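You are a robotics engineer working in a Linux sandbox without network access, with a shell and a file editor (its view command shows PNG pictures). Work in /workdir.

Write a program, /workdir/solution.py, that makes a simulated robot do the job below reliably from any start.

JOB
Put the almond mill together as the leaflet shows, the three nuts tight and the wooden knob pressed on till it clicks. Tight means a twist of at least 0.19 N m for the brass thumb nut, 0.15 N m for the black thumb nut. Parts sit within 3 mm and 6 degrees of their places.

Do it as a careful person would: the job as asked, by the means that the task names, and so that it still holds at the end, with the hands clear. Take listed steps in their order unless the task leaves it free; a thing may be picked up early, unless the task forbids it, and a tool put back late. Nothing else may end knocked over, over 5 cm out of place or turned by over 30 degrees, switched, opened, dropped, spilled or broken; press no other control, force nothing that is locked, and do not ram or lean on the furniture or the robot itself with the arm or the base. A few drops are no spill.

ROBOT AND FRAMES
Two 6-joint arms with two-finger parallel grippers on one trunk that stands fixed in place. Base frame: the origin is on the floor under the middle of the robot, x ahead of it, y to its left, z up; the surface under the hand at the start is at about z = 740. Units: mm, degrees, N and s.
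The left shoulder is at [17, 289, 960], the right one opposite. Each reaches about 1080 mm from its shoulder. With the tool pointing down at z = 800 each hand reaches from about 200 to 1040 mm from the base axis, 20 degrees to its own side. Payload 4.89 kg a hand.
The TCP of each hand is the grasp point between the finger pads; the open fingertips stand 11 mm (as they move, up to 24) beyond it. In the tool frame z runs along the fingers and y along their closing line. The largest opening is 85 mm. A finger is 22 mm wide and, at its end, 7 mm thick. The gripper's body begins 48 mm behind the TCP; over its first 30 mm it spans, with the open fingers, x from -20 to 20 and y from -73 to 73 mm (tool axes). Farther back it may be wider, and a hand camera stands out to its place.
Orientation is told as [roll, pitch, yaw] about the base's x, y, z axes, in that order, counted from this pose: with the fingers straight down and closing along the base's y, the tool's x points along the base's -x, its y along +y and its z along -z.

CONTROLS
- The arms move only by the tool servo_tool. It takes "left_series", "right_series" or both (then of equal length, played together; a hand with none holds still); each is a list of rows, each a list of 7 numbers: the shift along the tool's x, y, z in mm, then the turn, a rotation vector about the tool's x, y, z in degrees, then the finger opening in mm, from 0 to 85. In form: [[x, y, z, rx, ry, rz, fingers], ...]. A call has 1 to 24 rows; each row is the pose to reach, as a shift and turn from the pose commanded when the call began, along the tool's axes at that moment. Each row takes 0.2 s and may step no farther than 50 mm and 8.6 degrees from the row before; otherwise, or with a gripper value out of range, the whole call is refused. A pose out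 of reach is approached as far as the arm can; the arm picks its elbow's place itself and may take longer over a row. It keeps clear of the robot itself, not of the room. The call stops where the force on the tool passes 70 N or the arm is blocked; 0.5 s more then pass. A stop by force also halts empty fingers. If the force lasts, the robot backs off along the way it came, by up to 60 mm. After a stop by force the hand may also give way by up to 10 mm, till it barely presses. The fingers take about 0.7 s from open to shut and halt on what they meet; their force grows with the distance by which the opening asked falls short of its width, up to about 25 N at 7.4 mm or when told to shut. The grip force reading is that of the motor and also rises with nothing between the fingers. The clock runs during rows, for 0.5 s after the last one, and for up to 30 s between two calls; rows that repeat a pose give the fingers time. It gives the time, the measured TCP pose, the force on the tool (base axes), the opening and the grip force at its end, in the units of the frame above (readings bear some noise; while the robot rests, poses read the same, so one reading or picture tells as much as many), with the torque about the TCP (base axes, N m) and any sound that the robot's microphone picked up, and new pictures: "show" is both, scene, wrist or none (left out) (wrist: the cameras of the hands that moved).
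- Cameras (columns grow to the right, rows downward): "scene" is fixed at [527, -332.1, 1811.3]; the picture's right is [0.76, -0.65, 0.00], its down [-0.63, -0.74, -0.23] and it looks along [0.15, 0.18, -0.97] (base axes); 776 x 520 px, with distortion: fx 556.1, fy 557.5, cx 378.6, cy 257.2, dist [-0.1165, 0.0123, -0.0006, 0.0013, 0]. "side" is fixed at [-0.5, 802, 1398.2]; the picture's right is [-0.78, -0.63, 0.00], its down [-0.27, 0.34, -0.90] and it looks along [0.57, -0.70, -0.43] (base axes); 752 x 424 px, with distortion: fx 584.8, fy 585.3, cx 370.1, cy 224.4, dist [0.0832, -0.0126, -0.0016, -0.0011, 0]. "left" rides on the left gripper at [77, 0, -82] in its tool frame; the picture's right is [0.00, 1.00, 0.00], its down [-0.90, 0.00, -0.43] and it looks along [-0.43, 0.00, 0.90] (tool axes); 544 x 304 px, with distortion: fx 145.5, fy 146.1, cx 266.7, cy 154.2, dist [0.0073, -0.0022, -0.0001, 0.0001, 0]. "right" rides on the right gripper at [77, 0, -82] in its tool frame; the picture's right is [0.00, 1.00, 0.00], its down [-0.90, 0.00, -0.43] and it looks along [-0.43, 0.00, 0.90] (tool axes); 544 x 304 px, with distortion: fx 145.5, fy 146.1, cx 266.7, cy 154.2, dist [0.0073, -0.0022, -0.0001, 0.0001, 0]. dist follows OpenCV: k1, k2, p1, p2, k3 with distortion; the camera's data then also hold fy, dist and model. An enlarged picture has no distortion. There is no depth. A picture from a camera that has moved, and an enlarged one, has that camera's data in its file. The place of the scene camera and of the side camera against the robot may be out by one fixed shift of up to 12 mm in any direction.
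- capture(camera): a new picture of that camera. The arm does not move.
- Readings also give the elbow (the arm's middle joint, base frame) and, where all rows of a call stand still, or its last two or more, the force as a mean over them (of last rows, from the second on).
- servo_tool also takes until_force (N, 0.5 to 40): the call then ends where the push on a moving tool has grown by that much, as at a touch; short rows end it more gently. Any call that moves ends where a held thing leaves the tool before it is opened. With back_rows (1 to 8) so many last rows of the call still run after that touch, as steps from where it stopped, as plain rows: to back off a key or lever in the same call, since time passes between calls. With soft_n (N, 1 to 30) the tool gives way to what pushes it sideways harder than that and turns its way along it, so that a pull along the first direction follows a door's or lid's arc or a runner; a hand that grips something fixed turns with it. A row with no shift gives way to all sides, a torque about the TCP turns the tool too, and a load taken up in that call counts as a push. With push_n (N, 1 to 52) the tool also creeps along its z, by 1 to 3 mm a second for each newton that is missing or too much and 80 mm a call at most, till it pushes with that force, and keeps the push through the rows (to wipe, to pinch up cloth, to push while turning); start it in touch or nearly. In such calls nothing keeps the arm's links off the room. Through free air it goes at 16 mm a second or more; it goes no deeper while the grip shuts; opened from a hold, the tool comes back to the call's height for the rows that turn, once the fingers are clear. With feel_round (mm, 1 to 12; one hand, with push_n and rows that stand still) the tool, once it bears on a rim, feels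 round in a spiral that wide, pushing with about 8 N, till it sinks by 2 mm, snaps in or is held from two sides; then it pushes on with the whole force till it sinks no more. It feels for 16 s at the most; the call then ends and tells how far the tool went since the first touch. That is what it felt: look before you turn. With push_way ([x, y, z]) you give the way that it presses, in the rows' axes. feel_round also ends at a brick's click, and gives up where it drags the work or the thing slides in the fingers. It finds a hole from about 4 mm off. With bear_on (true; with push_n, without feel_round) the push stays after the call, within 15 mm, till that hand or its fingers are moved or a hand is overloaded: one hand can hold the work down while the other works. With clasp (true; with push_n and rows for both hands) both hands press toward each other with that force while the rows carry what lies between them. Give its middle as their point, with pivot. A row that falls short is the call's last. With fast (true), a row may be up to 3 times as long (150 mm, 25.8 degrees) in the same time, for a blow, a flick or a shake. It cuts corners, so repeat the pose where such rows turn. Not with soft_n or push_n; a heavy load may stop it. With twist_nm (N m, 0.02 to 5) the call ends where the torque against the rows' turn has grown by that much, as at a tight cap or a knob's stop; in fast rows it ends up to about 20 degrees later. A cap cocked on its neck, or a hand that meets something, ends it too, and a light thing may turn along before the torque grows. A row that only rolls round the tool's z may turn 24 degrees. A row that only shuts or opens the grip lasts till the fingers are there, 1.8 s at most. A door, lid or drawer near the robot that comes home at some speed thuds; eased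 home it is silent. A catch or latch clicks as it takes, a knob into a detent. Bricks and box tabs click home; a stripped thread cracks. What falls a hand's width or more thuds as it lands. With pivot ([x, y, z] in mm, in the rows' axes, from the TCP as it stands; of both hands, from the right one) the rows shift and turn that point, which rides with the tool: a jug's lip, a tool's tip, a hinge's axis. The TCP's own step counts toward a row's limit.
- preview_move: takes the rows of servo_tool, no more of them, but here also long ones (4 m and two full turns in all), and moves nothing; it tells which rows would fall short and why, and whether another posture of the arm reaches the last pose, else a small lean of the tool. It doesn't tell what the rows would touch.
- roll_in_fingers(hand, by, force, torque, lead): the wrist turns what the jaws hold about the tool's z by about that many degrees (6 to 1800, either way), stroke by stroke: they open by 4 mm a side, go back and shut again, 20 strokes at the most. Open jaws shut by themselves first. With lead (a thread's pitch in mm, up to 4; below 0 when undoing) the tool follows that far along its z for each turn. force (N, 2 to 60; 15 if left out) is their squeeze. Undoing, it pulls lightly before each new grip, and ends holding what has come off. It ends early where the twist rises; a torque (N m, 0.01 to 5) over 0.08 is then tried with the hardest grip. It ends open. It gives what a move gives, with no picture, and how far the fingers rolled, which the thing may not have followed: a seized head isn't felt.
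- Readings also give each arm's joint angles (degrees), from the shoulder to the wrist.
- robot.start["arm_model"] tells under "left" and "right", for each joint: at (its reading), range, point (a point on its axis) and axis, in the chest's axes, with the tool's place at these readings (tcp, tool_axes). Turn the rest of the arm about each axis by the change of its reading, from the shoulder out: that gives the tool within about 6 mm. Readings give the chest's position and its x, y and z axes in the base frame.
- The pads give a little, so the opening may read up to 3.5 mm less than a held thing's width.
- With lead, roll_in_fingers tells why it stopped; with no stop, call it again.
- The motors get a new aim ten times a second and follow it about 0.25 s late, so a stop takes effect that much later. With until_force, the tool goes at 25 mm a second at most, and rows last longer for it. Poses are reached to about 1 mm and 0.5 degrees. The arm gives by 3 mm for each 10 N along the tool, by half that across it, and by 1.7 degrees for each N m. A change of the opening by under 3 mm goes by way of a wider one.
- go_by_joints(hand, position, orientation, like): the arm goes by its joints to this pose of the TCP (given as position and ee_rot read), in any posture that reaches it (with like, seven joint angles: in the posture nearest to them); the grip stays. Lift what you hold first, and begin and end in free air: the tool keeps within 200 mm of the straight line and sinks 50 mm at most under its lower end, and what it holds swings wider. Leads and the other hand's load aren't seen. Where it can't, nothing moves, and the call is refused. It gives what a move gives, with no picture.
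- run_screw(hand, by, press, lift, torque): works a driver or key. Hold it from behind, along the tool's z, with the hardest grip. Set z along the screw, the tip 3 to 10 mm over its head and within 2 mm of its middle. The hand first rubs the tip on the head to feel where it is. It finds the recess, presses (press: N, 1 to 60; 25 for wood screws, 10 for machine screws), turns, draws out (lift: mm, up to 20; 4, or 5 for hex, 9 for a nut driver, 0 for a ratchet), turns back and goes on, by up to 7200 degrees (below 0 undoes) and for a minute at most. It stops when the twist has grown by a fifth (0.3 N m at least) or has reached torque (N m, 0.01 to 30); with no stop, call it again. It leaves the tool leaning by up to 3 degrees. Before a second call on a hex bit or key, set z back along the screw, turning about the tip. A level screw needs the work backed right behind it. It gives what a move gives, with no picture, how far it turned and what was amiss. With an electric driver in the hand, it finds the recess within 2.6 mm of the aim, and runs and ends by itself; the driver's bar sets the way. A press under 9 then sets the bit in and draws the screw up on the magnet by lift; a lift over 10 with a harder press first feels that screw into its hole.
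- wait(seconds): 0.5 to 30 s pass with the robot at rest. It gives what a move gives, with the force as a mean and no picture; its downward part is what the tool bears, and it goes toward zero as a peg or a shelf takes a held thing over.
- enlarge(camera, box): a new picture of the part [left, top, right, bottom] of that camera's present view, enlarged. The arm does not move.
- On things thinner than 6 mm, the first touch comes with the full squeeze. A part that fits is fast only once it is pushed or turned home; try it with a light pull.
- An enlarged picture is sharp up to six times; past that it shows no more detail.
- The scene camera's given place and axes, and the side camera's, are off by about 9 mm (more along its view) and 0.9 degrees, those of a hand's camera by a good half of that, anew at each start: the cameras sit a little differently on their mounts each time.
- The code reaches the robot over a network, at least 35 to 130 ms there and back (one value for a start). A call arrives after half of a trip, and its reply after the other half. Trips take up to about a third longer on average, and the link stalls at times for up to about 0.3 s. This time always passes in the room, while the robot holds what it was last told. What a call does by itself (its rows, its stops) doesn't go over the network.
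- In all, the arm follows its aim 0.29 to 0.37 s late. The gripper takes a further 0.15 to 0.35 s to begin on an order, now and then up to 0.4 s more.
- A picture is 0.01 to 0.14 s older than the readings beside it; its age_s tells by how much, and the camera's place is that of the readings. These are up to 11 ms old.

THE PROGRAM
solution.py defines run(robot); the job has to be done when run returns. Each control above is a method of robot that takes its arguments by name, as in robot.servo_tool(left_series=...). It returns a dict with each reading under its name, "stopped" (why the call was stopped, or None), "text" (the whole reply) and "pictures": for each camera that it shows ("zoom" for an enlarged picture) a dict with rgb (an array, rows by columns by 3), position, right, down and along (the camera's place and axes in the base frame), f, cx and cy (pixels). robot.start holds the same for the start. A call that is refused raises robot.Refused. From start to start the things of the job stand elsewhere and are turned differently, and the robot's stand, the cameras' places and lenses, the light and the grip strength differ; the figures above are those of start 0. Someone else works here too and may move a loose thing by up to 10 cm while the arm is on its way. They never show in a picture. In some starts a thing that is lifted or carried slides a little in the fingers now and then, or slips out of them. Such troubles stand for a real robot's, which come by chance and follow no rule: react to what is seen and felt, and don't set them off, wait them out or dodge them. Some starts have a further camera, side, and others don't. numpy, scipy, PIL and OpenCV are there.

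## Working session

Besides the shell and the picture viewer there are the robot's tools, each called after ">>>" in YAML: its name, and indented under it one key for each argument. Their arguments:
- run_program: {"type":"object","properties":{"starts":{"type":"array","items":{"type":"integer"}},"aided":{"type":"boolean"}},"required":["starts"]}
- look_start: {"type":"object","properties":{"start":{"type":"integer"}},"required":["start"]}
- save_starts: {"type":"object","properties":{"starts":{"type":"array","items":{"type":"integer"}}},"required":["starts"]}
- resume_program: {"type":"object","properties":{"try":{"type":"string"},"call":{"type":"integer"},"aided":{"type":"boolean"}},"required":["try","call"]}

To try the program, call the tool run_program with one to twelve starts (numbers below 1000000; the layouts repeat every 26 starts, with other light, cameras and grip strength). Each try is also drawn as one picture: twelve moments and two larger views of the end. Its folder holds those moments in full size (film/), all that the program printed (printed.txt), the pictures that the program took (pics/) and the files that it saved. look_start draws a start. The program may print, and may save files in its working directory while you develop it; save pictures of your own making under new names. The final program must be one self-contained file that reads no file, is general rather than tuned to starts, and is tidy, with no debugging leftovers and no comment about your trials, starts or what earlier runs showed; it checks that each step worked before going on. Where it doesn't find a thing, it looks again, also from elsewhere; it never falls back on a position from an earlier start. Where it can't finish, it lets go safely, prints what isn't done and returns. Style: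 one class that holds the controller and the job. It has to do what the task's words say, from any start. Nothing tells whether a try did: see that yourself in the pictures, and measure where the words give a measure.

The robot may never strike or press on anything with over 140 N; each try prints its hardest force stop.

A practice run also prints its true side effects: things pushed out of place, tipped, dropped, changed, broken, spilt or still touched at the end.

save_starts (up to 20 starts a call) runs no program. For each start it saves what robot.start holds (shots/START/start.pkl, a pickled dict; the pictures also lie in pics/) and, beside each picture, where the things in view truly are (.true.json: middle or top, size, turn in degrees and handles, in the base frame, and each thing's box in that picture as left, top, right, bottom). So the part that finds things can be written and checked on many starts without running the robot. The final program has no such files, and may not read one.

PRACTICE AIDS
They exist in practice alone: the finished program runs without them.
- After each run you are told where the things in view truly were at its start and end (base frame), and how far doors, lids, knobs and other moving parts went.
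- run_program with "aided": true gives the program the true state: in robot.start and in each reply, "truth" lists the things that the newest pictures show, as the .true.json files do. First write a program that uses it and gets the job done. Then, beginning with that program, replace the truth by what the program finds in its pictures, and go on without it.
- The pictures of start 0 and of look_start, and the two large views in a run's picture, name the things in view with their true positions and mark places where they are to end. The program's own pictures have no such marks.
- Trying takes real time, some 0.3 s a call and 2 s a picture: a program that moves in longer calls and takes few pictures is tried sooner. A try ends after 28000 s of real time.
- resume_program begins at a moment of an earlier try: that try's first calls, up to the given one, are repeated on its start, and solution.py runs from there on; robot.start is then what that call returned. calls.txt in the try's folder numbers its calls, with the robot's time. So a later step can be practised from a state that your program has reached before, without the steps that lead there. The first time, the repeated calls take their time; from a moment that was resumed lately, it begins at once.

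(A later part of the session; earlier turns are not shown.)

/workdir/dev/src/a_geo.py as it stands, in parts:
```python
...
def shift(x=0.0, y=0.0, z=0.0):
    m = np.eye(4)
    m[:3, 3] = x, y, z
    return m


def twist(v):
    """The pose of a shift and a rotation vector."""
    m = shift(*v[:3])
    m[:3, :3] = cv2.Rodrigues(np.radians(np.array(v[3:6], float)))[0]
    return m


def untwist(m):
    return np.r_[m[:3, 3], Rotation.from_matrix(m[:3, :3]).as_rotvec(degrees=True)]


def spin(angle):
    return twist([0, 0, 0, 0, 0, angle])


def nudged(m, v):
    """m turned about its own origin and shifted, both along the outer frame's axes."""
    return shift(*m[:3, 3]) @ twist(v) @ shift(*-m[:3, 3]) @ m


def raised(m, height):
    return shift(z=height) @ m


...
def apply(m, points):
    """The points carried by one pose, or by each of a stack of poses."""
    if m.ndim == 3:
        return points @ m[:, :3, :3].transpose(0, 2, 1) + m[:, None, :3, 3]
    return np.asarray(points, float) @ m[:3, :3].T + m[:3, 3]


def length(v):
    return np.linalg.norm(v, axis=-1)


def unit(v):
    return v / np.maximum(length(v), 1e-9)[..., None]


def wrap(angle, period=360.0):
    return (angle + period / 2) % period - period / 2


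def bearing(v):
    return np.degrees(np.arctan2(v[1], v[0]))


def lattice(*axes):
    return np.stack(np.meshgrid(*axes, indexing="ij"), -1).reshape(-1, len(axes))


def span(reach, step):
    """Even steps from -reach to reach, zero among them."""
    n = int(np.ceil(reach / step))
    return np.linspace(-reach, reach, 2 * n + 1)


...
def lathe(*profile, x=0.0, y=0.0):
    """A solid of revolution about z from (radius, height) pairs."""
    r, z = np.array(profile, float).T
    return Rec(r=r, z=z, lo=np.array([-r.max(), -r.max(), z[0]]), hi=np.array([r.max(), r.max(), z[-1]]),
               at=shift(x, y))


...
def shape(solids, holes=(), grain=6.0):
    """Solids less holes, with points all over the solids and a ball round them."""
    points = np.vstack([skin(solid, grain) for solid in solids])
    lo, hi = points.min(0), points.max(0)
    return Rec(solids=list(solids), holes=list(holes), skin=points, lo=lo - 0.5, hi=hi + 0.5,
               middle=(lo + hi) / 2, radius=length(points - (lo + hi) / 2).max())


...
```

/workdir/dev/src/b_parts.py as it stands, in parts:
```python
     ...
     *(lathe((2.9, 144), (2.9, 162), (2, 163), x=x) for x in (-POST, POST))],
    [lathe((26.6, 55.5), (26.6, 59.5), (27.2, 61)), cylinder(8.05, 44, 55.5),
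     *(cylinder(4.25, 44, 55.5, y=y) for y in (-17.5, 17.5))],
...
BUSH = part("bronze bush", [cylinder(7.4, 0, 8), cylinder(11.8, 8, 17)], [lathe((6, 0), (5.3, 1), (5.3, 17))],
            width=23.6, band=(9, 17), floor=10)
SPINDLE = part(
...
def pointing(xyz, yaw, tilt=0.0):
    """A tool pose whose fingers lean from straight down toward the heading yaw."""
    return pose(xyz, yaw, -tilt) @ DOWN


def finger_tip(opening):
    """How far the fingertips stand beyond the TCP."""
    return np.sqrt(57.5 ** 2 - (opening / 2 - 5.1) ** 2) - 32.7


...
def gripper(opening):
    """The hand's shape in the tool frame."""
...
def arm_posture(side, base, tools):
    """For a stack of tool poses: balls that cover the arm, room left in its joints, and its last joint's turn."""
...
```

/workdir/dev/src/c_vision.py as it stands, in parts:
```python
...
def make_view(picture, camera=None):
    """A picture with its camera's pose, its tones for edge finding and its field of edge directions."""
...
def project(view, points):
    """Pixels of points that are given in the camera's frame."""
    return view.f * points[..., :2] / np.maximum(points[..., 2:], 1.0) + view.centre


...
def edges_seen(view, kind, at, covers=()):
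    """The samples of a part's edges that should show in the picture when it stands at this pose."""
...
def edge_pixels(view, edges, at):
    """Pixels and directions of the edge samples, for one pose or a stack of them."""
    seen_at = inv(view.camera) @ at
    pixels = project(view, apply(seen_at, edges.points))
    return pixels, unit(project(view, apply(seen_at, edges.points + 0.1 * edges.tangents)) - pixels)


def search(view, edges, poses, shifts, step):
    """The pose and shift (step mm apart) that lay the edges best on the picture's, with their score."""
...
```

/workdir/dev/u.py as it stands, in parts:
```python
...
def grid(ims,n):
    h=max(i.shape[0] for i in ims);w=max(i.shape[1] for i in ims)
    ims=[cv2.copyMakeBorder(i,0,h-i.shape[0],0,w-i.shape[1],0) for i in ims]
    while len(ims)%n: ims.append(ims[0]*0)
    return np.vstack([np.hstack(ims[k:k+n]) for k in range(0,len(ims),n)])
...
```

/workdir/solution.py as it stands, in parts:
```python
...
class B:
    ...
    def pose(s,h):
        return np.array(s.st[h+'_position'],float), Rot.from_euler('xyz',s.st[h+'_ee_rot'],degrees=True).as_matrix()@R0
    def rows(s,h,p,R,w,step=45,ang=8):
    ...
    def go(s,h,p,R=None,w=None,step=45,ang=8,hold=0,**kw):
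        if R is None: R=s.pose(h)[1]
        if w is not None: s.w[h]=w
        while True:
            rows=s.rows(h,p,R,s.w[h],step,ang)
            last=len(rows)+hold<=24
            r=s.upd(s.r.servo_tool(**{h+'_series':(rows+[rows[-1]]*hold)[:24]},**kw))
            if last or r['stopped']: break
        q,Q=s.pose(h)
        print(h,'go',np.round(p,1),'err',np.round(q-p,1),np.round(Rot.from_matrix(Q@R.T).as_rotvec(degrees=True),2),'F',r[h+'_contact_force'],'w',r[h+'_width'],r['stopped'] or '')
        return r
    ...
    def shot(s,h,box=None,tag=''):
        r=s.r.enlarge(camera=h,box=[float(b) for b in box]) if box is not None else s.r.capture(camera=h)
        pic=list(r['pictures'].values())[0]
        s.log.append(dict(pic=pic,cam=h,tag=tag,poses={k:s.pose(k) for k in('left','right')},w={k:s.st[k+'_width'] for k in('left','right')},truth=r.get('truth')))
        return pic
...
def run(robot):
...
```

```bash
cd /workdir/dev/src && cat > e_ctrl.py <<'EOF'
# ---------------------------------------------------------------- the job

ROW_SHIFT, ROW_TURN, ROWS_A_CALL = 45.0, 8.0, 20
TABLE_HEIGHT = 740.0
MOST_TILT = 61.0


class Trouble(Exception):
    """A step did not go as it should."""


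def make_thing(kind, at, margin=3.0):
    """Something in the room. `seat` is its pose on the mill body, `held` its pose in a hand."""
    return Rec(kind=kind, pose=at, margin=margin, seat=None, held=None)


def fixture(solids, at, margin):
    return make_thing(Rec(name="fixture", form=shape(solids, grain=500)), at, margin)


def crowding(gaps):
    """What it costs to come this near to things; infinite where they would be touched."""
    return np.inf if gaps.min() < 0 else np.sum(np.clip(1 - gaps / 12, 0, 1) ** 2)


class MillJob:
    """Controls both arms and does the leaflet's steps."""

    def __init__(self, robot):
        self.robot = robot
        self.readings = dict(robot.start)
        self.lens = {name: Rec(f=p["f"], centre=np.array([p["cx"], p["cy"]]), size=np.array(p["rgb"].shape[1::-1]))
                     for name, p in robot.start["pictures"].items()}
        self.base = {hand: np.add(robot.start["chest position"], robot.start["arm_model"][hand]["point"][0])
                     for hand in SIDES}
        self.opening = dict.fromkeys(SIDES, FULL_OPENING)
        self.mount = dict.fromkeys(SIDES, CAMERA_MOUNT)
        self.load = dict.fromkeys(SIDES)
        self.table = fixture([box(-500, 2500, -2000, 2000, -500, 0)], shift(z=TABLE_HEIGHT), 0.3)
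        self.fixtures = []
        self.things = []
        self.body = None

    # ------------------------------------------------------------ readings and plain moves

    def call(self, control, **arguments):
        reply = getattr(self.robot, control)(**arguments)
        self.readings.update(reply)
        for hand, thing in self.load.items():
            if thing:
                thing.pose = self.tool(hand) @ thing.held
        return reply

    def tool(self, hand):
        roll, pitch, yaw = self.readings[hand + "_ee_rot"]
        return pose(self.readings[hand + "_position"], yaw, pitch, roll) @ DOWN

    def width(self, hand):
        return self.readings[hand + "_width"]

    def force(self, hand):
        return np.array(self.readings[hand + "_contact_force"], float)

    def table_height(self):
        return self.table.pose[2, 3]

    def posture(self, hand, tools):
        return arm_posture(SIDES[hand], self.base[hand], np.array(tools))

    def play(self, hand, poses, **options):
        """Moves the tool through the poses, a row each, and returns the last reply."""
        for first in range(0, len(poses), ROWS_A_CALL):
            part_way = poses[first:first + ROWS_A_CALL]
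            rows = [[*untwist(inv(self.tool(hand)) @ p).tolist(), self.opening[hand]] for p in part_way]
            reply = self.call("servo_tool", **{hand + "_series": rows}, **options)
            self.check_load(hand)
            if reply["stopped"] or options:
                break
            if length(untwist(inv(self.tool(hand)) @ part_way[-1])) > 12:
                raise Trouble(f"the {hand} arm fell short")
        if reply["stopped"] and not options:
            raise Trouble(f"the {hand} arm was stopped: {reply['stopped']}")
        return reply

    def check_load(self, hand):
        thing = self.load[hand]
        if thing and self.width(hand) < 0.45 * thing.kind.width:
            self.load[hand] = thing.held = None
            raise Trouble(f"the {thing.kind.name} left the fingers")

    def between(self, hand, corners, step=ROW_SHIFT):
        """Poses along straight lines through the corners, spinning the way that the last joint allows."""
        arm = self.posture(hand, corners)
        states = []
        for corner, about in zip(corners, arm.heading + arm.roll):
            z = corner[:3, 2]
            lean = unit(np.cross([0, 0, -1], z)) * np.degrees(np.arccos(np.clip(-z[2], -1, 1)))
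            turn = bearing((inv(twist([0, 0, 0, *lean])) @ corner @ DOWN)[:3, 0])
            states.append(np.r_[corner[:3, 3], lean, about + wrap(turn - about)])
        poses = []
        for a, b in zip(states, states[1:]):
            d = b - a
            n = int(max(length(d[:3]) / step, (length(d[3:6]) + abs(d[6])) / ROW_TURN)) + 1
            poses += [twist(s) @ spin(s[6]) @ DOWN for s in a + np.arange(1, n + 1)[:, None] / n * d]
        return poses

    def line(self, hand, goal, step=ROW_SHIFT, **options):
        return self.play(hand, self.between(hand, [self.tool(hand), goal], step), **options)

    def touch(self, hand, goal, force=5.0, step=10.0):
        """Goes straight toward the goal and tells whether something was met on the way."""
        return bool(self.line(hand, goal, step, until_force=force)["stopped"])

    def set_fingers(self, hand, opening):
        self.opening[hand] = float(opening)
        self.call("servo_tool", **{hand + "_series": [[0, 0, 0, 0, 0, 0, float(opening)]]})

    # ------------------------------------------------------------ keeping clear

    def gaps(self, hand, tools, opening, load=None, ignore=()):
        """The room left to each solid nearby and to the joints' ends, over all these tool poses."""
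        tools = np.array(tools)
        arm = self.posture(hand, tools)
        if arm.room.min() < 0:
            return arm.room
        own = gripper(round(opening)).skin
        if load:
            own = np.vstack([own, apply(load.held, load.kind.form.skin)])
        points = np.vstack([apply(tools, own).reshape(-1, 3), arm.balls.reshape(-1, 3)])
        radii = np.r_[np.zeros(len(tools) * len(own)), np.tile(arm.radii, len(tools))]
        other = self.other(hand)
        other_arm = self.posture(other, [self.tool(other)])
        found = [*arm.room, np.min(cdist(points[-radii.nonzero()[0].size:], other_arm.balls[0])
                                   - radii[radii > 0, None] - other_arm.radii) - 10]
        other_hand = make_thing(Rec(form=gripper(round(self.width(other)))), self.tool(other), 1.0)
        lo, hi = (points - radii[:, None]).min(0), (points + radii[:, None]).max(0)
        for thing in [self.table, other_hand, *self.fixtures, *self.things]:
            form = thing.kind.form
            middle = apply(thing.pose, form.middle)
            reach = form.radius + thing.margin + 20
            if thing is load or any(thing is t for t in ignore) or length(np.clip(middle, lo, hi) - middle) > reach:
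                continue
            near = cdist(middle[None], points)[0] - radii < reach
            if near.any():
                local = apply(inv(thing.pose), points[near])
                found += [np.min(gap(solid, local) - radii[near]) - thing.margin for solid in form.solids]
        return np.array(found)

    @staticmethod
    def other(hand):
        return "left" if hand == "right" else "right"

    def travel(self, hand, goal, opening=None):
        """Goes to the goal by the lowest and shortest of some ways that keeps clear of everything."""
        start, load = self.tool(hand), self.load[hand]
        openings = {self.width(hand), self.width(hand) if opening is None else opening}

        def room(poses):
            return min(self.gaps(hand, poses, w, load).min() for w in openings)

        def on_the_way(share, height, pull):
            corner = (start if share < 0.5 else goal).copy()
            corner[:3, 3] += (share - round(share)) * (goal - start)[:3, 3]
            corner[2, 3] = height
            corner[0, 3] -= pull * min(1.0, max(corner[0, 3] - 400, 0) / 300)
            return corner

        top = max(start[2, 3], goal[2, 3])
        ways = [[start, goal]]
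        for rise, pull, inset in product((0, 40, 90, 160, 240), (0, 160), (0.25, 0)):
            ways.append([start, on_the_way(inset, top + rise, pull), on_the_way(1 - inset, top + rise, pull), goal])
        at_ends = min(room([start]), room([goal]))
        best = None, min(0.0, at_ends - 0.5)
        for way in ways:
            left = room(self.between(hand, way, 18.0))
            if left > best[1]:
                best = way, left
            if left > min(14.0, at_ends - 1):
                break
        if best[0] is None:
            raise Trouble(f"no clear way for the {hand} arm")
        if opening is not None:
            self.opening[hand] = float(opening)
        self.play(hand, self.between(hand, best[0]))

    def park(self, hand):
        rest = pointing((270, 290 * SIDES[hand], 1060), 0)
        if length(self.tool(hand)[:3, 3] - rest[:3, 3]) > 20:
            self.travel(hand, rest)

    # ------------------------------------------------------------ close looks

    def look(self, hand, points, margin):
        """An enlarged view from the hand's camera of these points and margin mm round them."""
        lens, camera = self.lens[hand], self.tool(hand) @ self.mount[hand]
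        seen = apply(inv(camera), points)
        pixels = project(lens, seen)
        lo, hi = pixels.min(0), pixels.max(0)
        share = np.clip(np.max((hi - lo + 2 * margin * lens.f / max(seen[:, 2].mean(), 30)) / lens.size), 1 / 6, 1)
        half = share * lens.size / 2
        middle = np.clip((lo + hi) / 2, half, lens.size - half)
        reply = self.call("enlarge", camera=hand, box=[*(middle - half).tolist(), *(middle + half).tolist()])
        view = make_view(reply["pictures"]["zoom"], camera)
        view.covers = [(gripper(round(self.width(h))), self.tool(h), 1.5) for h in SIDES]
        return view

    def look_at(self, hand, thing, margin):
        return self.look(hand, apply(thing.pose, thing.kind.form.skin), margin)

    def edges(self, view, thing, at):
        covers = [(t.kind.form, t.pose, 0.6) for t in self.things if t is not thing]
        return edges_seen(view, thing.kind, at, covers)

    def fit_on_level(self, view, thing, reach, turn, at=None):
        """Where the thing is in the view, within reach mm and turn degrees of where it was thought to be."""
        at = thing.pose if at is None else at
        turn_step = np.degrees(1.0 / thing.kind.form.radius)
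        for reach, turn, step in ((reach, turn, max(1.0, reach / 16)), (2.0, min(turn, 2 * turn_step), 0.5)):
            turns = [nudged(at, [0, 0, 0, 0, 0, a]) for a in span(turn, turn_step * step)]
            edges = self.edges(view, thing, at)
            at, score = search(view, edges, turns, lattice(span(reach, step), span(reach, step), [0]), step)
        fit = refine(view, edges, lambda x: nudged(at, [*x[:3], 0, 0, x[3]]), [2, 2, 0.15, 3], (3, 2.5, 2))
        fit.score = score
        return fit

    def find_body(self, hand):
        """Looks at the body again and carries along what sits on it."""
        fit = self.fit_on_level(self.look_at(hand, self.body, 5), self.body, 6, 2)
        if fit.support < 0.4:
            raise Trouble("the mill body is not where it was")
        fit.pose[2, 3] = self.table_height()
        self.move_body(fit.pose)

    def move_body(self, at):
        self.body.pose = at
        for thing in self.things:
            if thing.seat is not None:
                thing.pose = at @ thing.seat

    def calibrate(self, hand):
        """Finds how the hand's camera sits on its mount, and the body's pose, from views all round the body."""
        body, middle = self.body, shift(z=60)
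        target = apply(body.pose, middle[:3, 3])
        heading = self.posture(hand, [pointing(target, 0)]).heading[0]
        seen, tools = [], []
        for turn, tilts in ((0, (30, 45)), (-70, (0, 20, -20)), (-130, (-25, -45)), (90, (0, 20, -20))):
            for tilt, height in product(tilts, (175, 215, 270)):
                spot = pointing(target, heading - SIDES[hand] * turn, tilt) @ shift(-35, 0, -height)
                if self.gaps(hand, [spot], FULL_OPENING).min() > 12:
                    self.travel(hand, spot, FULL_OPENING)
                    view = self.look_at(hand, body, 18)
                    at = self.fit_on_level(view, body, 24, 4).pose
                    fit = refine(view, self.edges(view, body, at), lambda x: at @ twist(x), [5, 5, 8, 1, 1, 1])
                    if fit.support > 0.45:
                        seen.append(inv(view.camera) @ fit.pose)
                        tools.append(self.tool(hand))
                    break
        if len(seen) < 3:
            raise Trouble(f"the {hand} camera does not see the body well")

        def misses(x):
            at = nudged(body.pose, [*x[6:9], 0, 0, x[9]]) @ middle
            each = [untwist(inv(at) @ tool @ CAMERA_MOUNT @ twist(x[:6]) @ s @ middle) / [0.2, 0.2, 0.4, 0.2, 0.2, 0.1]
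                    for tool, s in zip(tools, seen)]
            return np.concatenate([*each, x / [5, 5, 8, 0.6, 0.6, 0.6, 20, 20, 1, 5]])

        x = least_squares(misses, np.zeros(10), loss="soft_l1", f_scale=2).x
        if np.sqrt(np.mean(misses(x) ** 2)) > 3:
            raise Trouble(f"the {hand} camera's views of the body disagree")
        self.mount[hand] = CAMERA_MOUNT @ twist(x[:6])
        self.move_body(nudged(body.pose, [*x[6:9], 0, 0, x[9]]))
        self.table.pose[2, 3] = body.pose[2, 3]
        return x, misses(x)

    # ------------------------------------------------------------ taking hold

    def grips(self, thing):
        """The ways to hold a thing as it lies, each as the tool's pose in the thing's frame."""
        kind, tip = thing.kind, finger_tip(thing.kind.width)
        band = np.array([[kind.grip_x or 0, 0, z] for z in np.linspace(*kind.band, 9)])
        shifts = lattice(span(10, 1), [0], np.arange(-24, 16, 0.5))
        corners = shifts[:, None] + [[-11, 0, tip], [11, 0, tip]]
        found = []
        for around, tilt in product(range(0, 360, 15 if kind.grip_x is None else 180), range(-165, 181, 15)):
            grip = pointing(band.mean(0), around, tilt) @ shift(z=-tip)
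            tool = thing.pose @ grip
            if tool[2, 2] > -np.cos(np.radians(MOST_TILT)) or abs(tool[2, 1]) > 0.14:
                continue
            on_pad = apply(inv(grip), band) - shifts[:, None]
            inset = np.minimum(11 - abs(on_pad[..., 0]), np.minimum(tip - on_pad[..., 2], on_pad[..., 2] - tip + 37))
            cover = np.clip(inset + 0.5, 0, 3.5).mean(1) / 3.5 - 0.004 * length(shifts)
            cover[apply(tool, corners)[..., 2].min(1) < self.table_height() + 1.3] = 0
            if abs(tilt) <= 90:
                cover[apply(grip, corners)[..., 2].min(1) < kind.floor] = 0
            if cover.max() > 0.15:
                found.append(Rec(at=grip @ shift(*shifts[cover.argmax()]),
                                 cost=np.degrees(np.arccos(min(-tool[2, 2], 1))) / 25 + 1 - cover.max()))
        return sorted(found, key=lambda g: g.cost)

    def hover_height(self, thing, tool):
        """How far to raise the tool from its grip for the fingers to be well above the thing."""
        top = apply(thing.pose, thing.kind.form.skin)[:, 2].max()
        return top + 30 - apply(tool, gripper(round(thing.kind.width)).skin)[:, 2].min()

    @staticmethod
    def open_for(thing, play=12.0):
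        return min(FULL_OPENING, thing.kind.width + play)

    def pick_cost(self, hand, thing, grip):
        tool = thing.pose @ grip
        if self.posture(hand, [tool]).room.min() < 0:
            return np.inf
        stroke = [raised(tool, h) for h in np.linspace(0, self.hover_height(thing, tool), 3)]
        return crowding(self.gaps(hand, stroke, self.open_for(thing)))

    def plan(self, thing, goals, place_cost, hands=SIDES):
        """The best hand, grip and goal among those with which the thing can be both taken and placed."""
        best, known = Rec(cost=np.inf), {}
        for grip, hand in product(self.grips(thing), hands):
            if grip.cost + 2.5 > best.cost:
                break
            rolls = self.posture(hand, [self.tool(hand), thing.pose @ grip.at, *(g @ grip.at for g in goals)]).roll
            taking = grip.cost + self.pick_cost(hand, thing, grip.at) + abs(rolls[1] - rolls[0]) / 300
            taking += length(thing.pose[:2, 3] - self.tool(hand)[:2, 3]) / 1500
            for goal, roll in zip(goals, rolls[2:]) if taking < best.cost else ():
                key = hand, *np.rint((goal @ grip.at)[:3] * [20, 20, 20, 0.5]).ravel()
                if key not in known:
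                    known[key] = place_cost(hand, goal, grip.at)
                cost = taking + known[key] + abs(roll - rolls[1]) / 300
                if cost < best.cost:
                    best = Rec(cost=cost, hand=hand, grip=grip.at, goal=goal)
        return best if best.cost < np.inf else None

    def lowering_cost(self, thing, lift, upright=False):
        """A place_cost for bringing the thing straight down from lift mm above its goal."""
        def cost(hand, goal, grip):
            tool = goal @ grip
            if tool[2, 2] > -np.cos(np.radians(3 if upright else MOST_TILT)):
                return np.inf
            if self.posture(hand, [tool]).room.min() < 0:
                return np.inf
            stroke = [raised(tool, h) for h in np.linspace(0, lift, int(lift / 30) + 2)]
            return crowding(self.gaps(hand, stroke, self.open_for(thing, 8), ignore=[thing]))
        return cost

    def take(self, thing, plan):
        """Looks at the thing from just above, grips it and lifts it. False if it lies otherwise than planned for."""
        hand, kind = plan.hand, thing.kind
        self.park(self.other(hand))
        planned = thing.pose @ plan.grip
        height = self.hover_height(thing, planned)
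        self.travel(hand, raised(planned, height), self.open_for(thing))
        self.find_loose(hand, thing)
        if abs(untwist(inv(planned) @ thing.pose @ plan.grip)).max() > 6:
            return False
        tool = thing.pose @ plan.grip
        self.line(hand, raised(tool, height - 25))
        if self.touch(hand, tool, 8):
            self.line(hand, raised(tool, height))
            raise Trouble(f"the fingers met something on the way to the {kind.name}")
        self.set_fingers(hand, 0)
        if not -4.5 < self.width(hand) - kind.width < 2.5:
            self.set_fingers(hand, self.open_for(thing))
            self.line(hand, raised(tool, height))
            raise Trouble(f"the {kind.name} is not between the fingers")
        off = untwist(inv(self.tool(hand)) @ tool) * [1, 0, 1, 0, 1, 0]
        thing.held, thing.seat, self.load[hand] = twist(off) @ inv(plan.grip), None, thing
        self.line(hand, raised(self.tool(hand), 35), 15)
        self.check_hold(hand)
        return True

    def find_loose(self, hand, thing):
        kind = thing.kind
        turn = 0 if kind.turns is None else 45 if kind.turns == 90 else 6
        fit = self.fit_on_level(self.look_at(hand, thing, 14), thing, 12, turn)
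        if fit.support < 0.4:
            raise Trouble(f"the {kind.name} is not where it was")
        thing.pose = fit.pose

    def check_hold(self, hand):
        """Looks at how the load sits between the pads."""
        thing = self.load[hand]
        view, tool = self.look_at(hand, thing, 6), self.tool(hand)
        at = thing.pose
        fit = refine(view, self.edges(view, thing, at),
                     lambda x: tool @ twist([*x[:3], 0, x[3], 0]) @ thing.held @ spin(x[4]),
                     [1, 0.1, 0.3, 0.7, 3 if thing.kind.turns == 90 else 0.2])
        thing.pose, thing.held = fit.pose, inv(tool) @ fit.pose
        return fit

    def let_go(self, hand, lift):
        thing, self.load[hand] = self.load[hand], None
        thing.held = None
        self.set_fingers(hand, self.open_for(thing, 8))
        self.line(hand, raised(self.tool(hand), lift), 30)

EOF
cd /workdir/dev && cat > harness.py <<'EOF'


# ================================================================ DEV
import pickle, os, time, glob, traceback, json
np.set_printoptions(suppress=True, precision=2, linewidth=170)
KINDS = {k.name: k for k in (BODY, DRAWER, BUSH, SPINDLE, CONE, RING, HOPPER, BRIDGE, BRASS_NUT, COLLAR, CRANK, BLACK_NUT, KNOB, BLOCK)}
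def truth_pose(t):
    k = KINDS[t['name']]; at = pose([*t['centre'][:2], t['foot_top_z'][0]], t['yaw'])
    if k is DRAWER: at = at @ spin(90) @ shift(-28.5)
    if k is CRANK: at = at @ shift(-38.1)
    return at
class Pk(pickle.Pickler):
    def persistent_id(s, o):
        return o.name if isinstance(o, Rec) and getattr(o, 'name', None) in KINDS and hasattr(o, 'creases') else None
class Up(pickle.Unpickler):
    def persistent_load(s, n): return KINDS[n]
_refine = refine
DBG = Rec(n=0, job=None)
def overlay(view, edges, at, name, note=''):
    im = view.rgb[..., ::-1].astype(np.uint8).copy()
    if len(edges.points):
        for q in edge_pixels(view, edges, at)[0]: cv2.circle(im, tuple(np.int32(np.clip(q * 16, -1e6, 1e6))), 9, (0, 0, 255), -1, cv2.LINE_AA, 4)
    cv2.putText(im, note, (2, 12), 0, .42, (255, 255, 0)); os.makedirs('fit', exist_ok=True); cv2.imwrite(f'fit/{name}.jpg', im)
def refine(view, edges, placed, sigma, *a, **k):
    f = _refine(view, edges, placed, sigma, *a, **k)
    if DBG.job is not None and not getattr(DBG, 'quiet', False):
        DBG.n += 1; who = traceback.extract_stack()[-3].name + '/' + traceback.extract_stack()[-2].name
        note = f'{DBG.job.n}.{DBG.n} {who} sup {f.support:.2f} n {f.count}'
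        overlay(view, edges, f.pose, f'{DBG.job.n:03d}_{DBG.n}', note); DBG.job.log('  fit', note, f.x, '->', f.pose[:3, 3], round(bearing(f.pose[:3, 0]), 1))
    return f
class Dev(MillJob):
    def __init__(s, robot):
        DBG.job = s; s.logf = open('log.txt', 'w'); os.makedirs('ck', exist_ok=True)
        if 'arm_model' in robot.start and robot.start.get('clock', 0) == 0:
            MillJob.__init__(s, robot); s.n = 0; s.resumed = False
        else:
            cands = []
            for t, c in RESUME:
                st = Up(open(f'/workdir/runs/{t}/ck/{c}.pkl', 'rb')).load()
                cands.append((abs(st['readings']['clock'] - robot.start.get('clock', st['readings']['clock'])) + sum(length(np.subtract(st['readings'][h + '_position'], robot.start.get(h + '_position', st['readings'][h + '_position']))) for h in SIDES), len(cands), st))
            s.__dict__.update(min(cands)[2]); s.robot = robot; s.resumed = True; s.readings.update(robot.start)
    def log(s, *a):
        print(*a, file=s.logf, flush=True)
    def say(s, *a):
        print(*a); s.log(*a)
    def save(s):
        st = {k: v for k, v in s.__dict__.items() if k not in ('robot', 'logf')}; st['readings'] = {k: v for k, v in s.readings.items() if k != 'pictures'}
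        Pk(open(f'ck/{s.n}.pkl', 'wb')).dump(st)
    def call(s, control, **a):
        s.save(); r = MillJob.call(s, control, **a); s.n += 1; DBG.n = 0
        who = '/'.join(f.name for f in traceback.extract_stack()[:-1] if f.name not in ('play', 'line', '<module>', 'run', 'call'))[-60:]
        hs = [h for h in SIDES if h + '_series' in a or a.get('hand') == h]
        o = {k: v for k, v in a.items() if not k.endswith('series') and k not in ('box', 'hand')}
        txt = [l for l in r['text'].split('\n') if not l.startswith(('left', 'right', 'clock', 'chest', 'hardest press', 'picture', 'truth'))] if hs or control == 'wait' else ''
        s.last = (f"{s.n} t{s.readings['clock']:.0f} {who} {control if control != 'servo_tool' else ''} {o or ''} " + ' '.join(
            f"{h[0].upper()} {r[h + '_position']} {r[h + '_ee_rot']} F{r[h + '_contact_force']} T{r[h + '_wrist_torque']} w{r[h + '_width']}" for h in hs) + f" {r['stopped'] or ''} {' | '.join(txt)[:400]}")
        s.log(s.last); return r
    def seed(s):
        s.things = [make_thing(KINDS[t['name']], truth_pose(t)) for t in s.readings['truth'] if t['name'] in KINDS]
        s.body = [t for t in s.things if t.kind is BODY][0]; s.body.margin = 0.7
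    def first(s, kind):
        return [t for t in s.things if t.kind is kind and t.seat is None][0]
    def show(s, *kinds):
        for t in s.readings.get('truth') or []:
            if any(t['name'] == k.name for k in kinds):
                rel = inv(s.body.pose) @ truth_pose(t); s.say('   T', t['name'], rel[:3, 3], 'yaw', round(bearing(rel[:3, 0])), 'tilt', t['tilt'])
EOF
cat > mk.sh <<'EOF'
#!/bin/bash
# mk.sh EXP : solution.py = src + harness + EXP
cd /workdir/dev; cat src/[a-y]_*.py harness.py "$1" > ../solution.py; python3 -c "import ast;ast.parse(open('../solution.py').read())"
EOF
chmod +x mk.sh
python3 - <<'EOF'
import pickle,sys
sys.path.insert(0,'/workdir/dev')
import os; os.chdir('/workdir/dev')
import subprocess
print(subprocess.run('python3 room0.py',shell=True,capture_output=True,text=True).stdout)
EOF
```

```text
[array([ 876.03544877, -330.70046621,  740.        ]), array([865.22767418,  95.67037751, 740.        ])] 426.5078010542985
[array([ 948., -327., 1131.]), array([ 975., -327., 1089.]), array([1001., -326., 1046.]), array([1027., -326., 1004.]), array([1054., -326.,  961.]), array([1080., -325.,  919.])]
[array([ 928.,   20., 1150.]), array([ 952.,   40., 1111.]), array([ 975.,   61., 1072.]), array([ 999.,   82., 1033.]), array([1022.,  103.,  994.]), array([1046.,  123.,  955.]), array([1070.,  144.,  916.])]
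960 446.0 [178.  15. 220.] | 970 441.0 [172.  12. 230.] | 980 436.0 [166.  10. 240.] | 990 431.0 [160.   7. 250.] | 1000 425.0 [154.   4. 260.] | 1010 420.0 [147.   1. 270.] | 1020 415.0 [141.  -1. 280.] | 1030 410.0 [135.  -4. 290.] | 1040 404.0 [129.  -7. 300.] | 1050 399.0 [123.  -9. 310.] | 1060 394.0 [117. -12. 320.] | 1070 389.0 [111. -15. 330.] | 1080 383.0 [104. -17. 340.] | 1090 378.0 [ 98. -20. 350.] | 
```

View /workdir/dev/a.png

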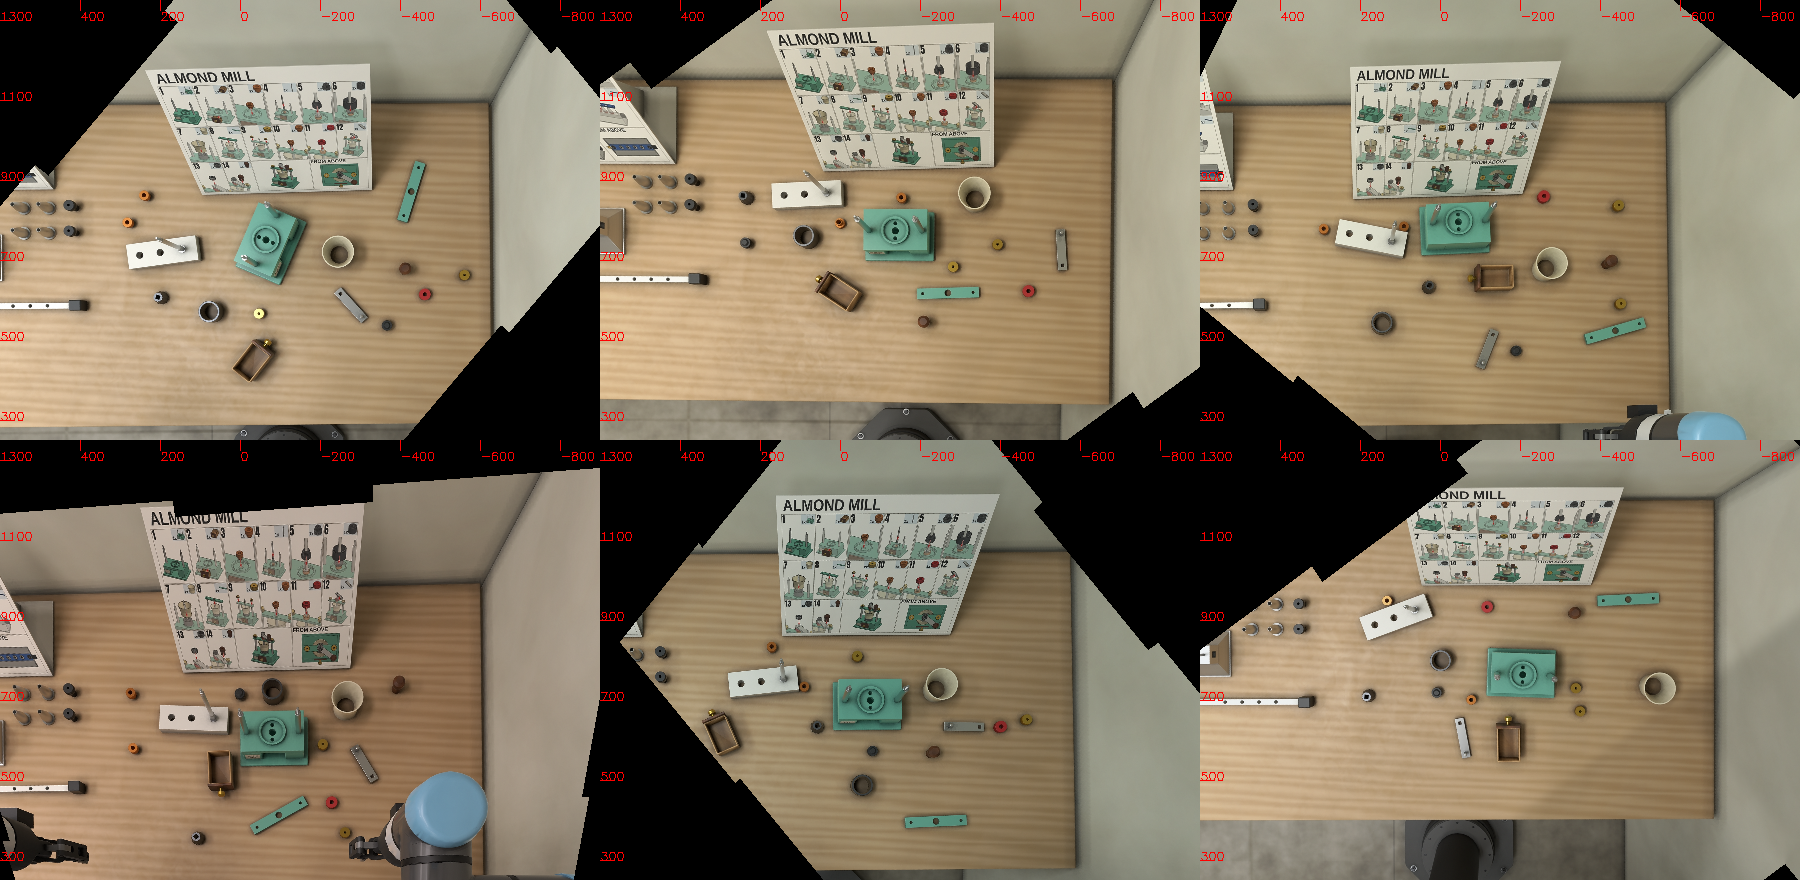

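```bash
cd /workdir/dev && cat > src/g_job.py <<'EOF'
    # ------------------------------------------------------------ bringing parts

    def fetch(self, thing, goals, place_cost):
        """Takes the thing in a grip that suits one of the goals, setting it down elsewhere first if need be."""
        for _ in range(5):
            plan = self.plan(thing, goals, place_cost)
            if plan is None:
                self.set_aside(thing)
            elif self.take(thing, plan):
                return plan
        raise Trouble(f"no way to take the {thing.kind.name}")

    def drawer_lane(self):
        return fixture([box(-60, 60, -185, -40, 0, 60)], self.body.pose, 0.0)

    def free_spots(self, thing):
        """Places on the table in easy reach with room all round, the best first."""
        spots = lattice(np.arange(440, 800, 30), np.arange(-360, 240, 30), [self.table_height() + 4])
        room = np.full(len(spots), 90.0 + thing.kind.form.radius)
        for other in [self.drawer_lane(), *self.fixtures, *self.things]:
            for solid in other.kind.form.solids if other is not thing else ():
                room = np.minimum(room, gap(solid, apply(inv(other.pose), spots)))
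        cost = length(spots - thing.pose[:3, 3]) / 8 + length(spots[:, :2] - [560, -40]) / 6 - room
        return [spots[k] - [0, 0, 4] for k in np.argsort(cost) if room[k] > thing.kind.form.radius + 20]

    def set_aside(self, thing):
        """Stands the thing upright on a free spot."""
        middle = shift(*-thing.kind.form.middle[:2])
        for spot in self.free_spots(thing)[:30:10]:
            goals = [pose(spot, yaw) @ middle for yaw in range(0, 360, 30)]
            for _ in range(3):
                plan = self.plan(thing, goals, self.lowering_cost(thing, 50))
                if plan is None:
                    break
                if self.take(thing, plan):
                    return self.put_down(plan.hand, plan.goal)
        raise Trouble(f"no way to move the {thing.kind.name}")

    def holding(self, hand, at):
        """The tool pose that holds the load at this pose."""
        return at @ inv(self.load[hand].held)

    def put_down(self, hand, goal):
        self.travel(hand, self.holding(hand, raised(goal, 45)))
        self.check_hold(hand)
        self.line(hand, self.holding(hand, raised(goal, 8)))
        self.touch(hand, self.holding(hand, raised(goal, -2)), 4, 3)
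        self.load[hand].pose = goal
        self.let_go(hand, 50)

    def bring(self, thing, seat, lift, upright=False):
        """Fetches the thing and holds it lift mm over its seat. Returns the hand and the seat, turned as it suits."""
        seats = [seat @ spin(a) for a in range(0, 360, thing.kind.turns or 15)]
        plan = self.fetch(thing, [self.body.pose @ s for s in seats], self.lowering_cost(thing, lift, upright))
        seat = inv(self.body.pose) @ plan.goal
        self.travel(plan.hand, self.holding(plan.hand, raised(plan.goal, lift)))
        self.find_body(plan.hand)
        self.check_hold(plan.hand)
        return plan.hand, seat

    def height_over(self, thing, seat):
        return thing.pose[2, 3] - (self.body.pose @ seat)[2, 3]

    def over(self, hand, seat, height):
        return self.holding(hand, raised(self.body.pose @ seat, height))

EOF
cat > x1.py <<'EOF'
RESUME=[]
def room0(s):
    s.fixtures=[fixture([box(-500,2000,-500,0,0,1500)],shift(0,-650,740),15),fixture([box(0,500,-2000,2000,0,1500)],shift(1085,0,740),15),
      fixture([box(0,4,-213,213,0,305,pose(pitch=30))],pose((872,-140,740),1.5),10),fixture([box(550,950,370,700,0,40)],shift(z=740),10)]
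def rel(s,t,seat):
    return untwist(inv(s.body.pose@seat)@t.pose)
def simple(s,kind,seat,entry,upright=False,keep=False):
    t=s.first(kind); lift=entry+25
    hand,seat=s.bring(t,seat,lift,upright)
    s.say(kind.name,hand,'tool',s.readings[hand+'_ee_rot'])
    s.line(hand,s.over(hand,seat,entry+12)); s.log(rel(s,t,seat))
    s.line(hand,s.over(hand,seat,entry+3)); s.log(rel(s,t,seat))
    s.touch(hand,s.over(hand,seat,-3),6); s.say('  after touch',rel(s,t,seat),s.force(hand)); s.show(kind)
    if s.height_over(t,seat)>1.5 and not keep:
        w=(inv(s.tool(hand))[:3,:3]@[0,0,-1]).tolist()
        s.play(hand,[s.tool(hand)]*2,push_n=10,feel_round=3,push_way=w); s.say('  feel',rel(s,t,seat),s.last[-300:]); s.show(kind)
    if keep: return hand,t,seat
    s.let_go(hand,lift+10); t.seat=seat; t.pose=s.body.pose@seat; t.margin=1.0
    f=s.fit_on_level(s.look_at(hand,t,8),t,3,45 if kind.turns==90 else 0); s.say('  seen',untwist(inv(t.pose)@f.pose),round(f.support,2)); s.show(kind,BODY,SPINDLE)
    t.seat=seat@spin(untwist(inv(t.pose)@f.pose)[5]); t.pose=s.body.pose@t.seat
    return t
def run(robot):
    s=Dev(robot); s.seed(); room0(s)
    try:
        for h in SIDES: s.park(h)
        for h in SIDES:
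            s.park(s.other(h)); x,m=s.calibrate(h); s.say(h,x,np.sqrt(np.mean(m**2)),s.body.pose[:3,3],bearing(s.body.pose[:3,0]))
        simple(s,BUSH,shift(z=47.5),8)
        sp=simple(s,SPINDLE,shift(z=49.5),15)
        simple(s,CONE,sp.seat@shift(z=19.2),124)
        simple(s,RING,shift(z=55.5),137)
        simple(s,HOPPER,shift(z=77.5),115)
        simple(s,BRIDGE,shift(z=144),49)
    except Exception: s.say(traceback.format_exc()[-700:])
    s.save()
EOF
./mk.sh x1.py
cat > fake.py <<'EOF'
"kinematic fake robot for planner checks"
import sys,pickle,json,time,os
os.makedirs('/tmp/fake',exist_ok=True);os.chdir('/tmp/fake')
exec(open('/workdir/solution.py').read())
class Fake:
    def __init__(s,n):
        s.start=pickle.load(open(f'/workdir/shots/{n}/start.pkl','rb'));s.st={k:v for k,v in s.start.items() if k!='pictures'}
        T={}
        for f in glob.glob(f'/workdir/shots/{n}/pics/*.true.json'):
            for t in json.load(open(f))['things']: T[t['name'],tuple(t['centre'])]=t
        s.start['truth']=s.st['truth']=list(T.values());s.st['text']=''
    def servo_tool(s,**a):
        for h in SIDES:
            if h+'_series' in a:
                rows=a[h+'_series'];assert len(rows)<=24;prev=np.eye(4)
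                for r in rows:
                    d=untwist(inv(prev)@twist(r));assert length(d[:3])<=50 and length(d[3:])<=8.6,(d,);prev=twist(r)
                T=DBG.job.tool(h)@twist(rows[-1]);s.st[h+'_position']=T[:3,3].round(1).tolist();s.st[h+'_ee_rot']=Rotation.from_matrix((T@DOWN)[:3,:3]).as_euler('xyz',degrees=True).round(1).tolist()
                s.st[h+'_width']=rows[-1][6] or s.want;s.st['clock']+=.2*len(rows)+.6
        return dict(s.st)
def fl(s,hand,thing): s.robot.want=thing.kind.width
Dev.find_loose=fl;Dev.check_hold=lambda s,h:None;Dev.find_body=lambda s,h:None;Dev.calibrate=lambda s,h:(0,np.zeros(3));Dev.look_at=lambda s,*a:None
Dev.fit_on_level=lambda s,v,t,*a:Rec(pose=t.pose,support=1);Dev.show=lambda s,*a:None
if __name__=='__main__':
    t=time.time();run(Fake(int(sys.argv[1])));print(time.time()-t,DBG.job.readings['clock'])
EOF
python3 fake.py 0
```

```text
left 0 0.0 [743. -94. 740.] -24.0
right 0 0.0 [743. -94. 740.] -24.0
Traceback (most recent call last):
  File "<string>", line 994, in run
  File "<string>", line 975, in simple
  File "<string>", line 888, in bring
  File "<string>", line 845, in fetch
Trouble: no way to take the bronze bush

25.12700366973877 58.999999999999964
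```

```bash
cd /workdir/dev && python3 - <<'EOF'
import re
p='src/b_parts.py';s=open(p).read()
s=s.replace("lathe((26.6, 55.5), (26.6, 59.5), (27.2, 61))","lathe((26.6, 55.5), (26.6, 59.5), (27.2, 61), (27.2, 80))")
s=s.replace("width=23.6, band=(9, 17), floor=10)","width=23.6, band=(9, 17), floor=10.5)")
open(p,'w').write(s)
p='src/e_ctrl.py';s=open(p).read()
s=s.replace("""                found += [np.min(gap(solid, local) - radii[near]) - thing.margin for solid in form.solids]
""","""                hollow = np.max([-gap(hole, local) for hole in form.holes[:1]], axis=0, initial=-np.inf)
                found += [np.min(np.maximum(gap(solid, local), hollow) - radii[near]) - thing.margin
                          for solid in form.solids]
""")
s=s.replace("self.open_for(thing, 8)","self.open_for(thing, 6)")
open(p,'w').write(s)
EOF
./mk.sh x1.py; python3 fake.py 0
```

```text
left 0 0.0 [743. -94. 740.] -24.0
right 0 0.0 [743. -94. 740.] -24.0
bronze bush left tool [0.0, 0.0, -54.0]
  after touch [ 0.  0. -3.  0.  0.  0.] [-0.9  0.3 -0.3]
  seen [0. 0. 0. 0. 0. 0.] 1
mill spindle left tool [0.0, 0.0, -114.0]
  after touch [ 0.  0. -3.  0.  0.  0.] [-0.9  0.3 -0.3]
  seen [0. 0. 0. 0. 0. 0.] 1
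grinding cone left tool [-0.0, 45.0, 66.0]
  after touch [-0.03  0.04 -3.   -0.    0.    0.  ] [-0.9  0.3 -0.3]
  seen [0. 0. 0. 0. 0. 0.] 1
grinding ring left tool [0.0, 45.0, 66.0]
  after touch [-0.04  0.02 -3.    0.   -0.    0.  ] [-0.9  0.3 -0.3]
  seen [0. 0. 0. 0. 0. 0.] 1
mill hopper left tool [0.0, -15.0, -24.0]
  after touch [ 0.02  0.02 -3.   -0.    0.   -0.  ] [-0.9  0.3 -0.3]
  seen [0. 0. 0. 0. 0. 0.] 1
mill bridge right tool [0.0, 0.0, -24.0]
  after touch [ 0.  0. -3.  0.  0. -0.] [-0.8  0.5 -0.2]
  seen [0. 0. 0. 0. 0. 0.] 1
20.266101837158203 129.39999999999995
```

>>> run_program:
  starts: [0]
  aided: true

```text
start 0: the program ran to its end; ended at 14 s after 6 calls; force stops 0; side effects: none; picture: runs/007_start0/film.png
truly, at the start (base frame, mm): mill body middle [743.0, -94.0, 821.0], turned -24.0 degrees; flour drawer middle [464.0, -58.0, 760.0], turned 51.0 degrees; bronze bush middle [797.0, 253.0, 748.0], turned 73.0 degrees; mill spindle middle [729.0, 118.0, 816.0], turned -83.0 degrees; grinding cone middle [613.0, 177.0, 751.0], turned -108.0 degrees; grinding ring middle [577.0, 51.0, 755.0], turned 11.0 degrees; mill hopper middle [715.0, -263.0, 766.0], turned 157.0 degrees; mill bridge middle [871.0, -442.0, 744.0], turned -18.0 degrees; bronze bush middle [863.0, 212.0, 748.0], turned 158.0 degrees; red collar middle [616.0, -473.0, 746.0], turned -64.0 degrees; mill crank middle [591.0, -291.0, 752.0], turned -138.0 degrees; brass thumb nut middle [663.0, -571.0, 747.0], turned 122.0 degrees; brass thumb nut middle [572.0, -65.0, 747.0], turned 179.0 degrees; black thumb nut middle [540.0, -379.0, 749.0], turned -25.0 degrees; wooden knob middle [677.0, -424.0, 759.0], turned 151.0 degrees; parts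 block middle [723.0, 167.0, 750.0], turned -83.0 degrees
truly, at the end (base frame, mm): mill body middle [743.0, -94.0, 821.0], turned -24.0 degrees; flour drawer middle [464.0, -58.0, 760.0], turned 51.0 degrees; bronze bush middle [797.0, 253.0, 748.0], turned 73.0 degrees; mill spindle middle [729.0, 118.0, 816.0], turned -83.0 degrees; grinding cone middle [613.0, 177.0, 751.0], turned -108.0 degrees; grinding ring middle [577.0, 51.0, 755.0], turned 11.0 degrees; mill hopper middle [715.0, -263.0, 766.0], turned 157.0 degrees; mill bridge middle [871.0, -442.0, 744.0], turned -18.0 degrees; bronze bush middle [863.0, 212.0, 748.0], turned 158.0 degrees; red collar middle [616.0, -473.0, 746.0], turned -64.0 degrees; mill crank middle [591.0, -291.0, 752.0], turned -138.0 degrees; brass thumb nut middle [663.0, -571.0, 747.0], turned 122.0 degrees; brass thumb nut middle [572.0, -65.0, 747.0], turned 179.0 degrees; black thumb nut middle [540.0, -379.0, 749.0], turned -25.0 degrees; wooden knob middle [677.0, -424.0, 759.0], turned 151.0 degrees; parts block middle [723.0, 167.0, 750.0], turned -83.0 degrees
Traceback (most recent call last):
  File "solution.py", line 995, in run
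    s.park(s.other(h)); x,m=s.calibrate(h); s.say(h,x,np.sqrt(np.mean(m**2)),s.body.pose[:3,3],bearing(s.body.pose[:3,0]))
                            ~~~~~~~~~~~^^^
  File "solution.py", line 699, in calibrate
    raise Trouble(f"the {hand} camera does not see the body well")
<run_path>.Trouble: the left camera does not see the body well
```

```bash
cd /workdir; cat runs/007_start0/log.txt; ls runs/007_start0/fit; wc -l dev/src/*; cat > dev/m.py <<'EOF'
import sys,glob
from u import *
# m.py out cols files...
fs=[f for a in sys.argv[2:] for f in sorted(glob.glob(a))]
cv2.imwrite('/workdir/dev/a.png',grid([cv2.imread(f) for f in fs],int(sys.argv[1])))
EOF
python3 dev/m.py 2 'runs/007_start0/fit/*'
```

```text
1 t3 _run_module_as_main/_run_code/park/travel   L [268.3, 288.5, 1060.9] [-0.1, -0.2, 0.1] F[0.0, 0.7, 0.2] T[-0.02, -0.02, 0.0] w85.2  
2 t5 _run_module_as_main/_run_code/park/travel   R [269.5, -289.5, 1060.7] [-0.2, -0.2, 0.0] F[0.6, 0.4, 0.2] T[-0.03, -0.01, 0.03] w84.9  
3 t8 _run_module_as_main/_run_code/calibrate/travel   L [692.5, -65.1, 968.4] [-0.1, -29.6, -27.9] F[1.0, -0.5, -0.4] T[-0.02, -0.01, 0.02] w85.2  
4 t8 _run_module_as_main/_run_code/calibrate/look_at/look enlarge {'camera': 'left'}   
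  fit 4.1 calibrate/fit_on_level sup 0.81 n 888 [0.09 0.17 0.04 0.02] -> [739.09 -92.33 740.04] -23.6
  fit 4.2 run/calibrate sup 0.83 n 890 [-0.59  0.2   1.16  0.13  0.06 -0.04] -> [738.63 -91.91 741.2 ] -23.7
5 t14 _run_module_as_main/_run_code/calibrate/travel   L [722.2, 8.6, 944.0] [-0.3, 25.3, 102.0] F[0.8, 0.3, 0.9] T[-0.01, 0.01, -0.02] w85.2  
6 t14 _run_module_as_main/_run_code/calibrate/look_at/look enlarge {'camera': 'left'}   
  fit 6.1 calibrate/fit_on_level sup 0.67 n 834 [ 0.32  0.61  0.02 -0.01] -> [744.32 -96.39 740.02] -23.1
  fit 6.2 run/calibrate sup 0.89 n 830 [ 0.03  0.24  5.43 -0.25 -0.17 -0.42] -> [744.43 -96.18 745.45] -23.5
Traceback (most recent call last):
  File "solution.py", line 995, in run
    s.park(s.other(h)); x,m=s.calibrate(h); s.say(h,x,np.sqrt(np.mean(m**2)),s.body.pose[:3,3],bearing(s.body.pose[:3,0]))
                            ~~~~~~~~~~~^^^
  File "solution.py", line 699, in calibrate
    raise Trouble(f"the {hand} camera does not see the body well")
<run_path>.Trouble: the left camera does not see the body well

004_1.jpg
004_2.jpg
006_1.jpg
006_2.jpg
  199 dev/src/a_geo.py
  122 dev/src/b_parts.py
  117 dev/src/c_vision.py
  398 dev/src/e_ctrl.py
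   66 dev/src/g_job.py
  902 total
```

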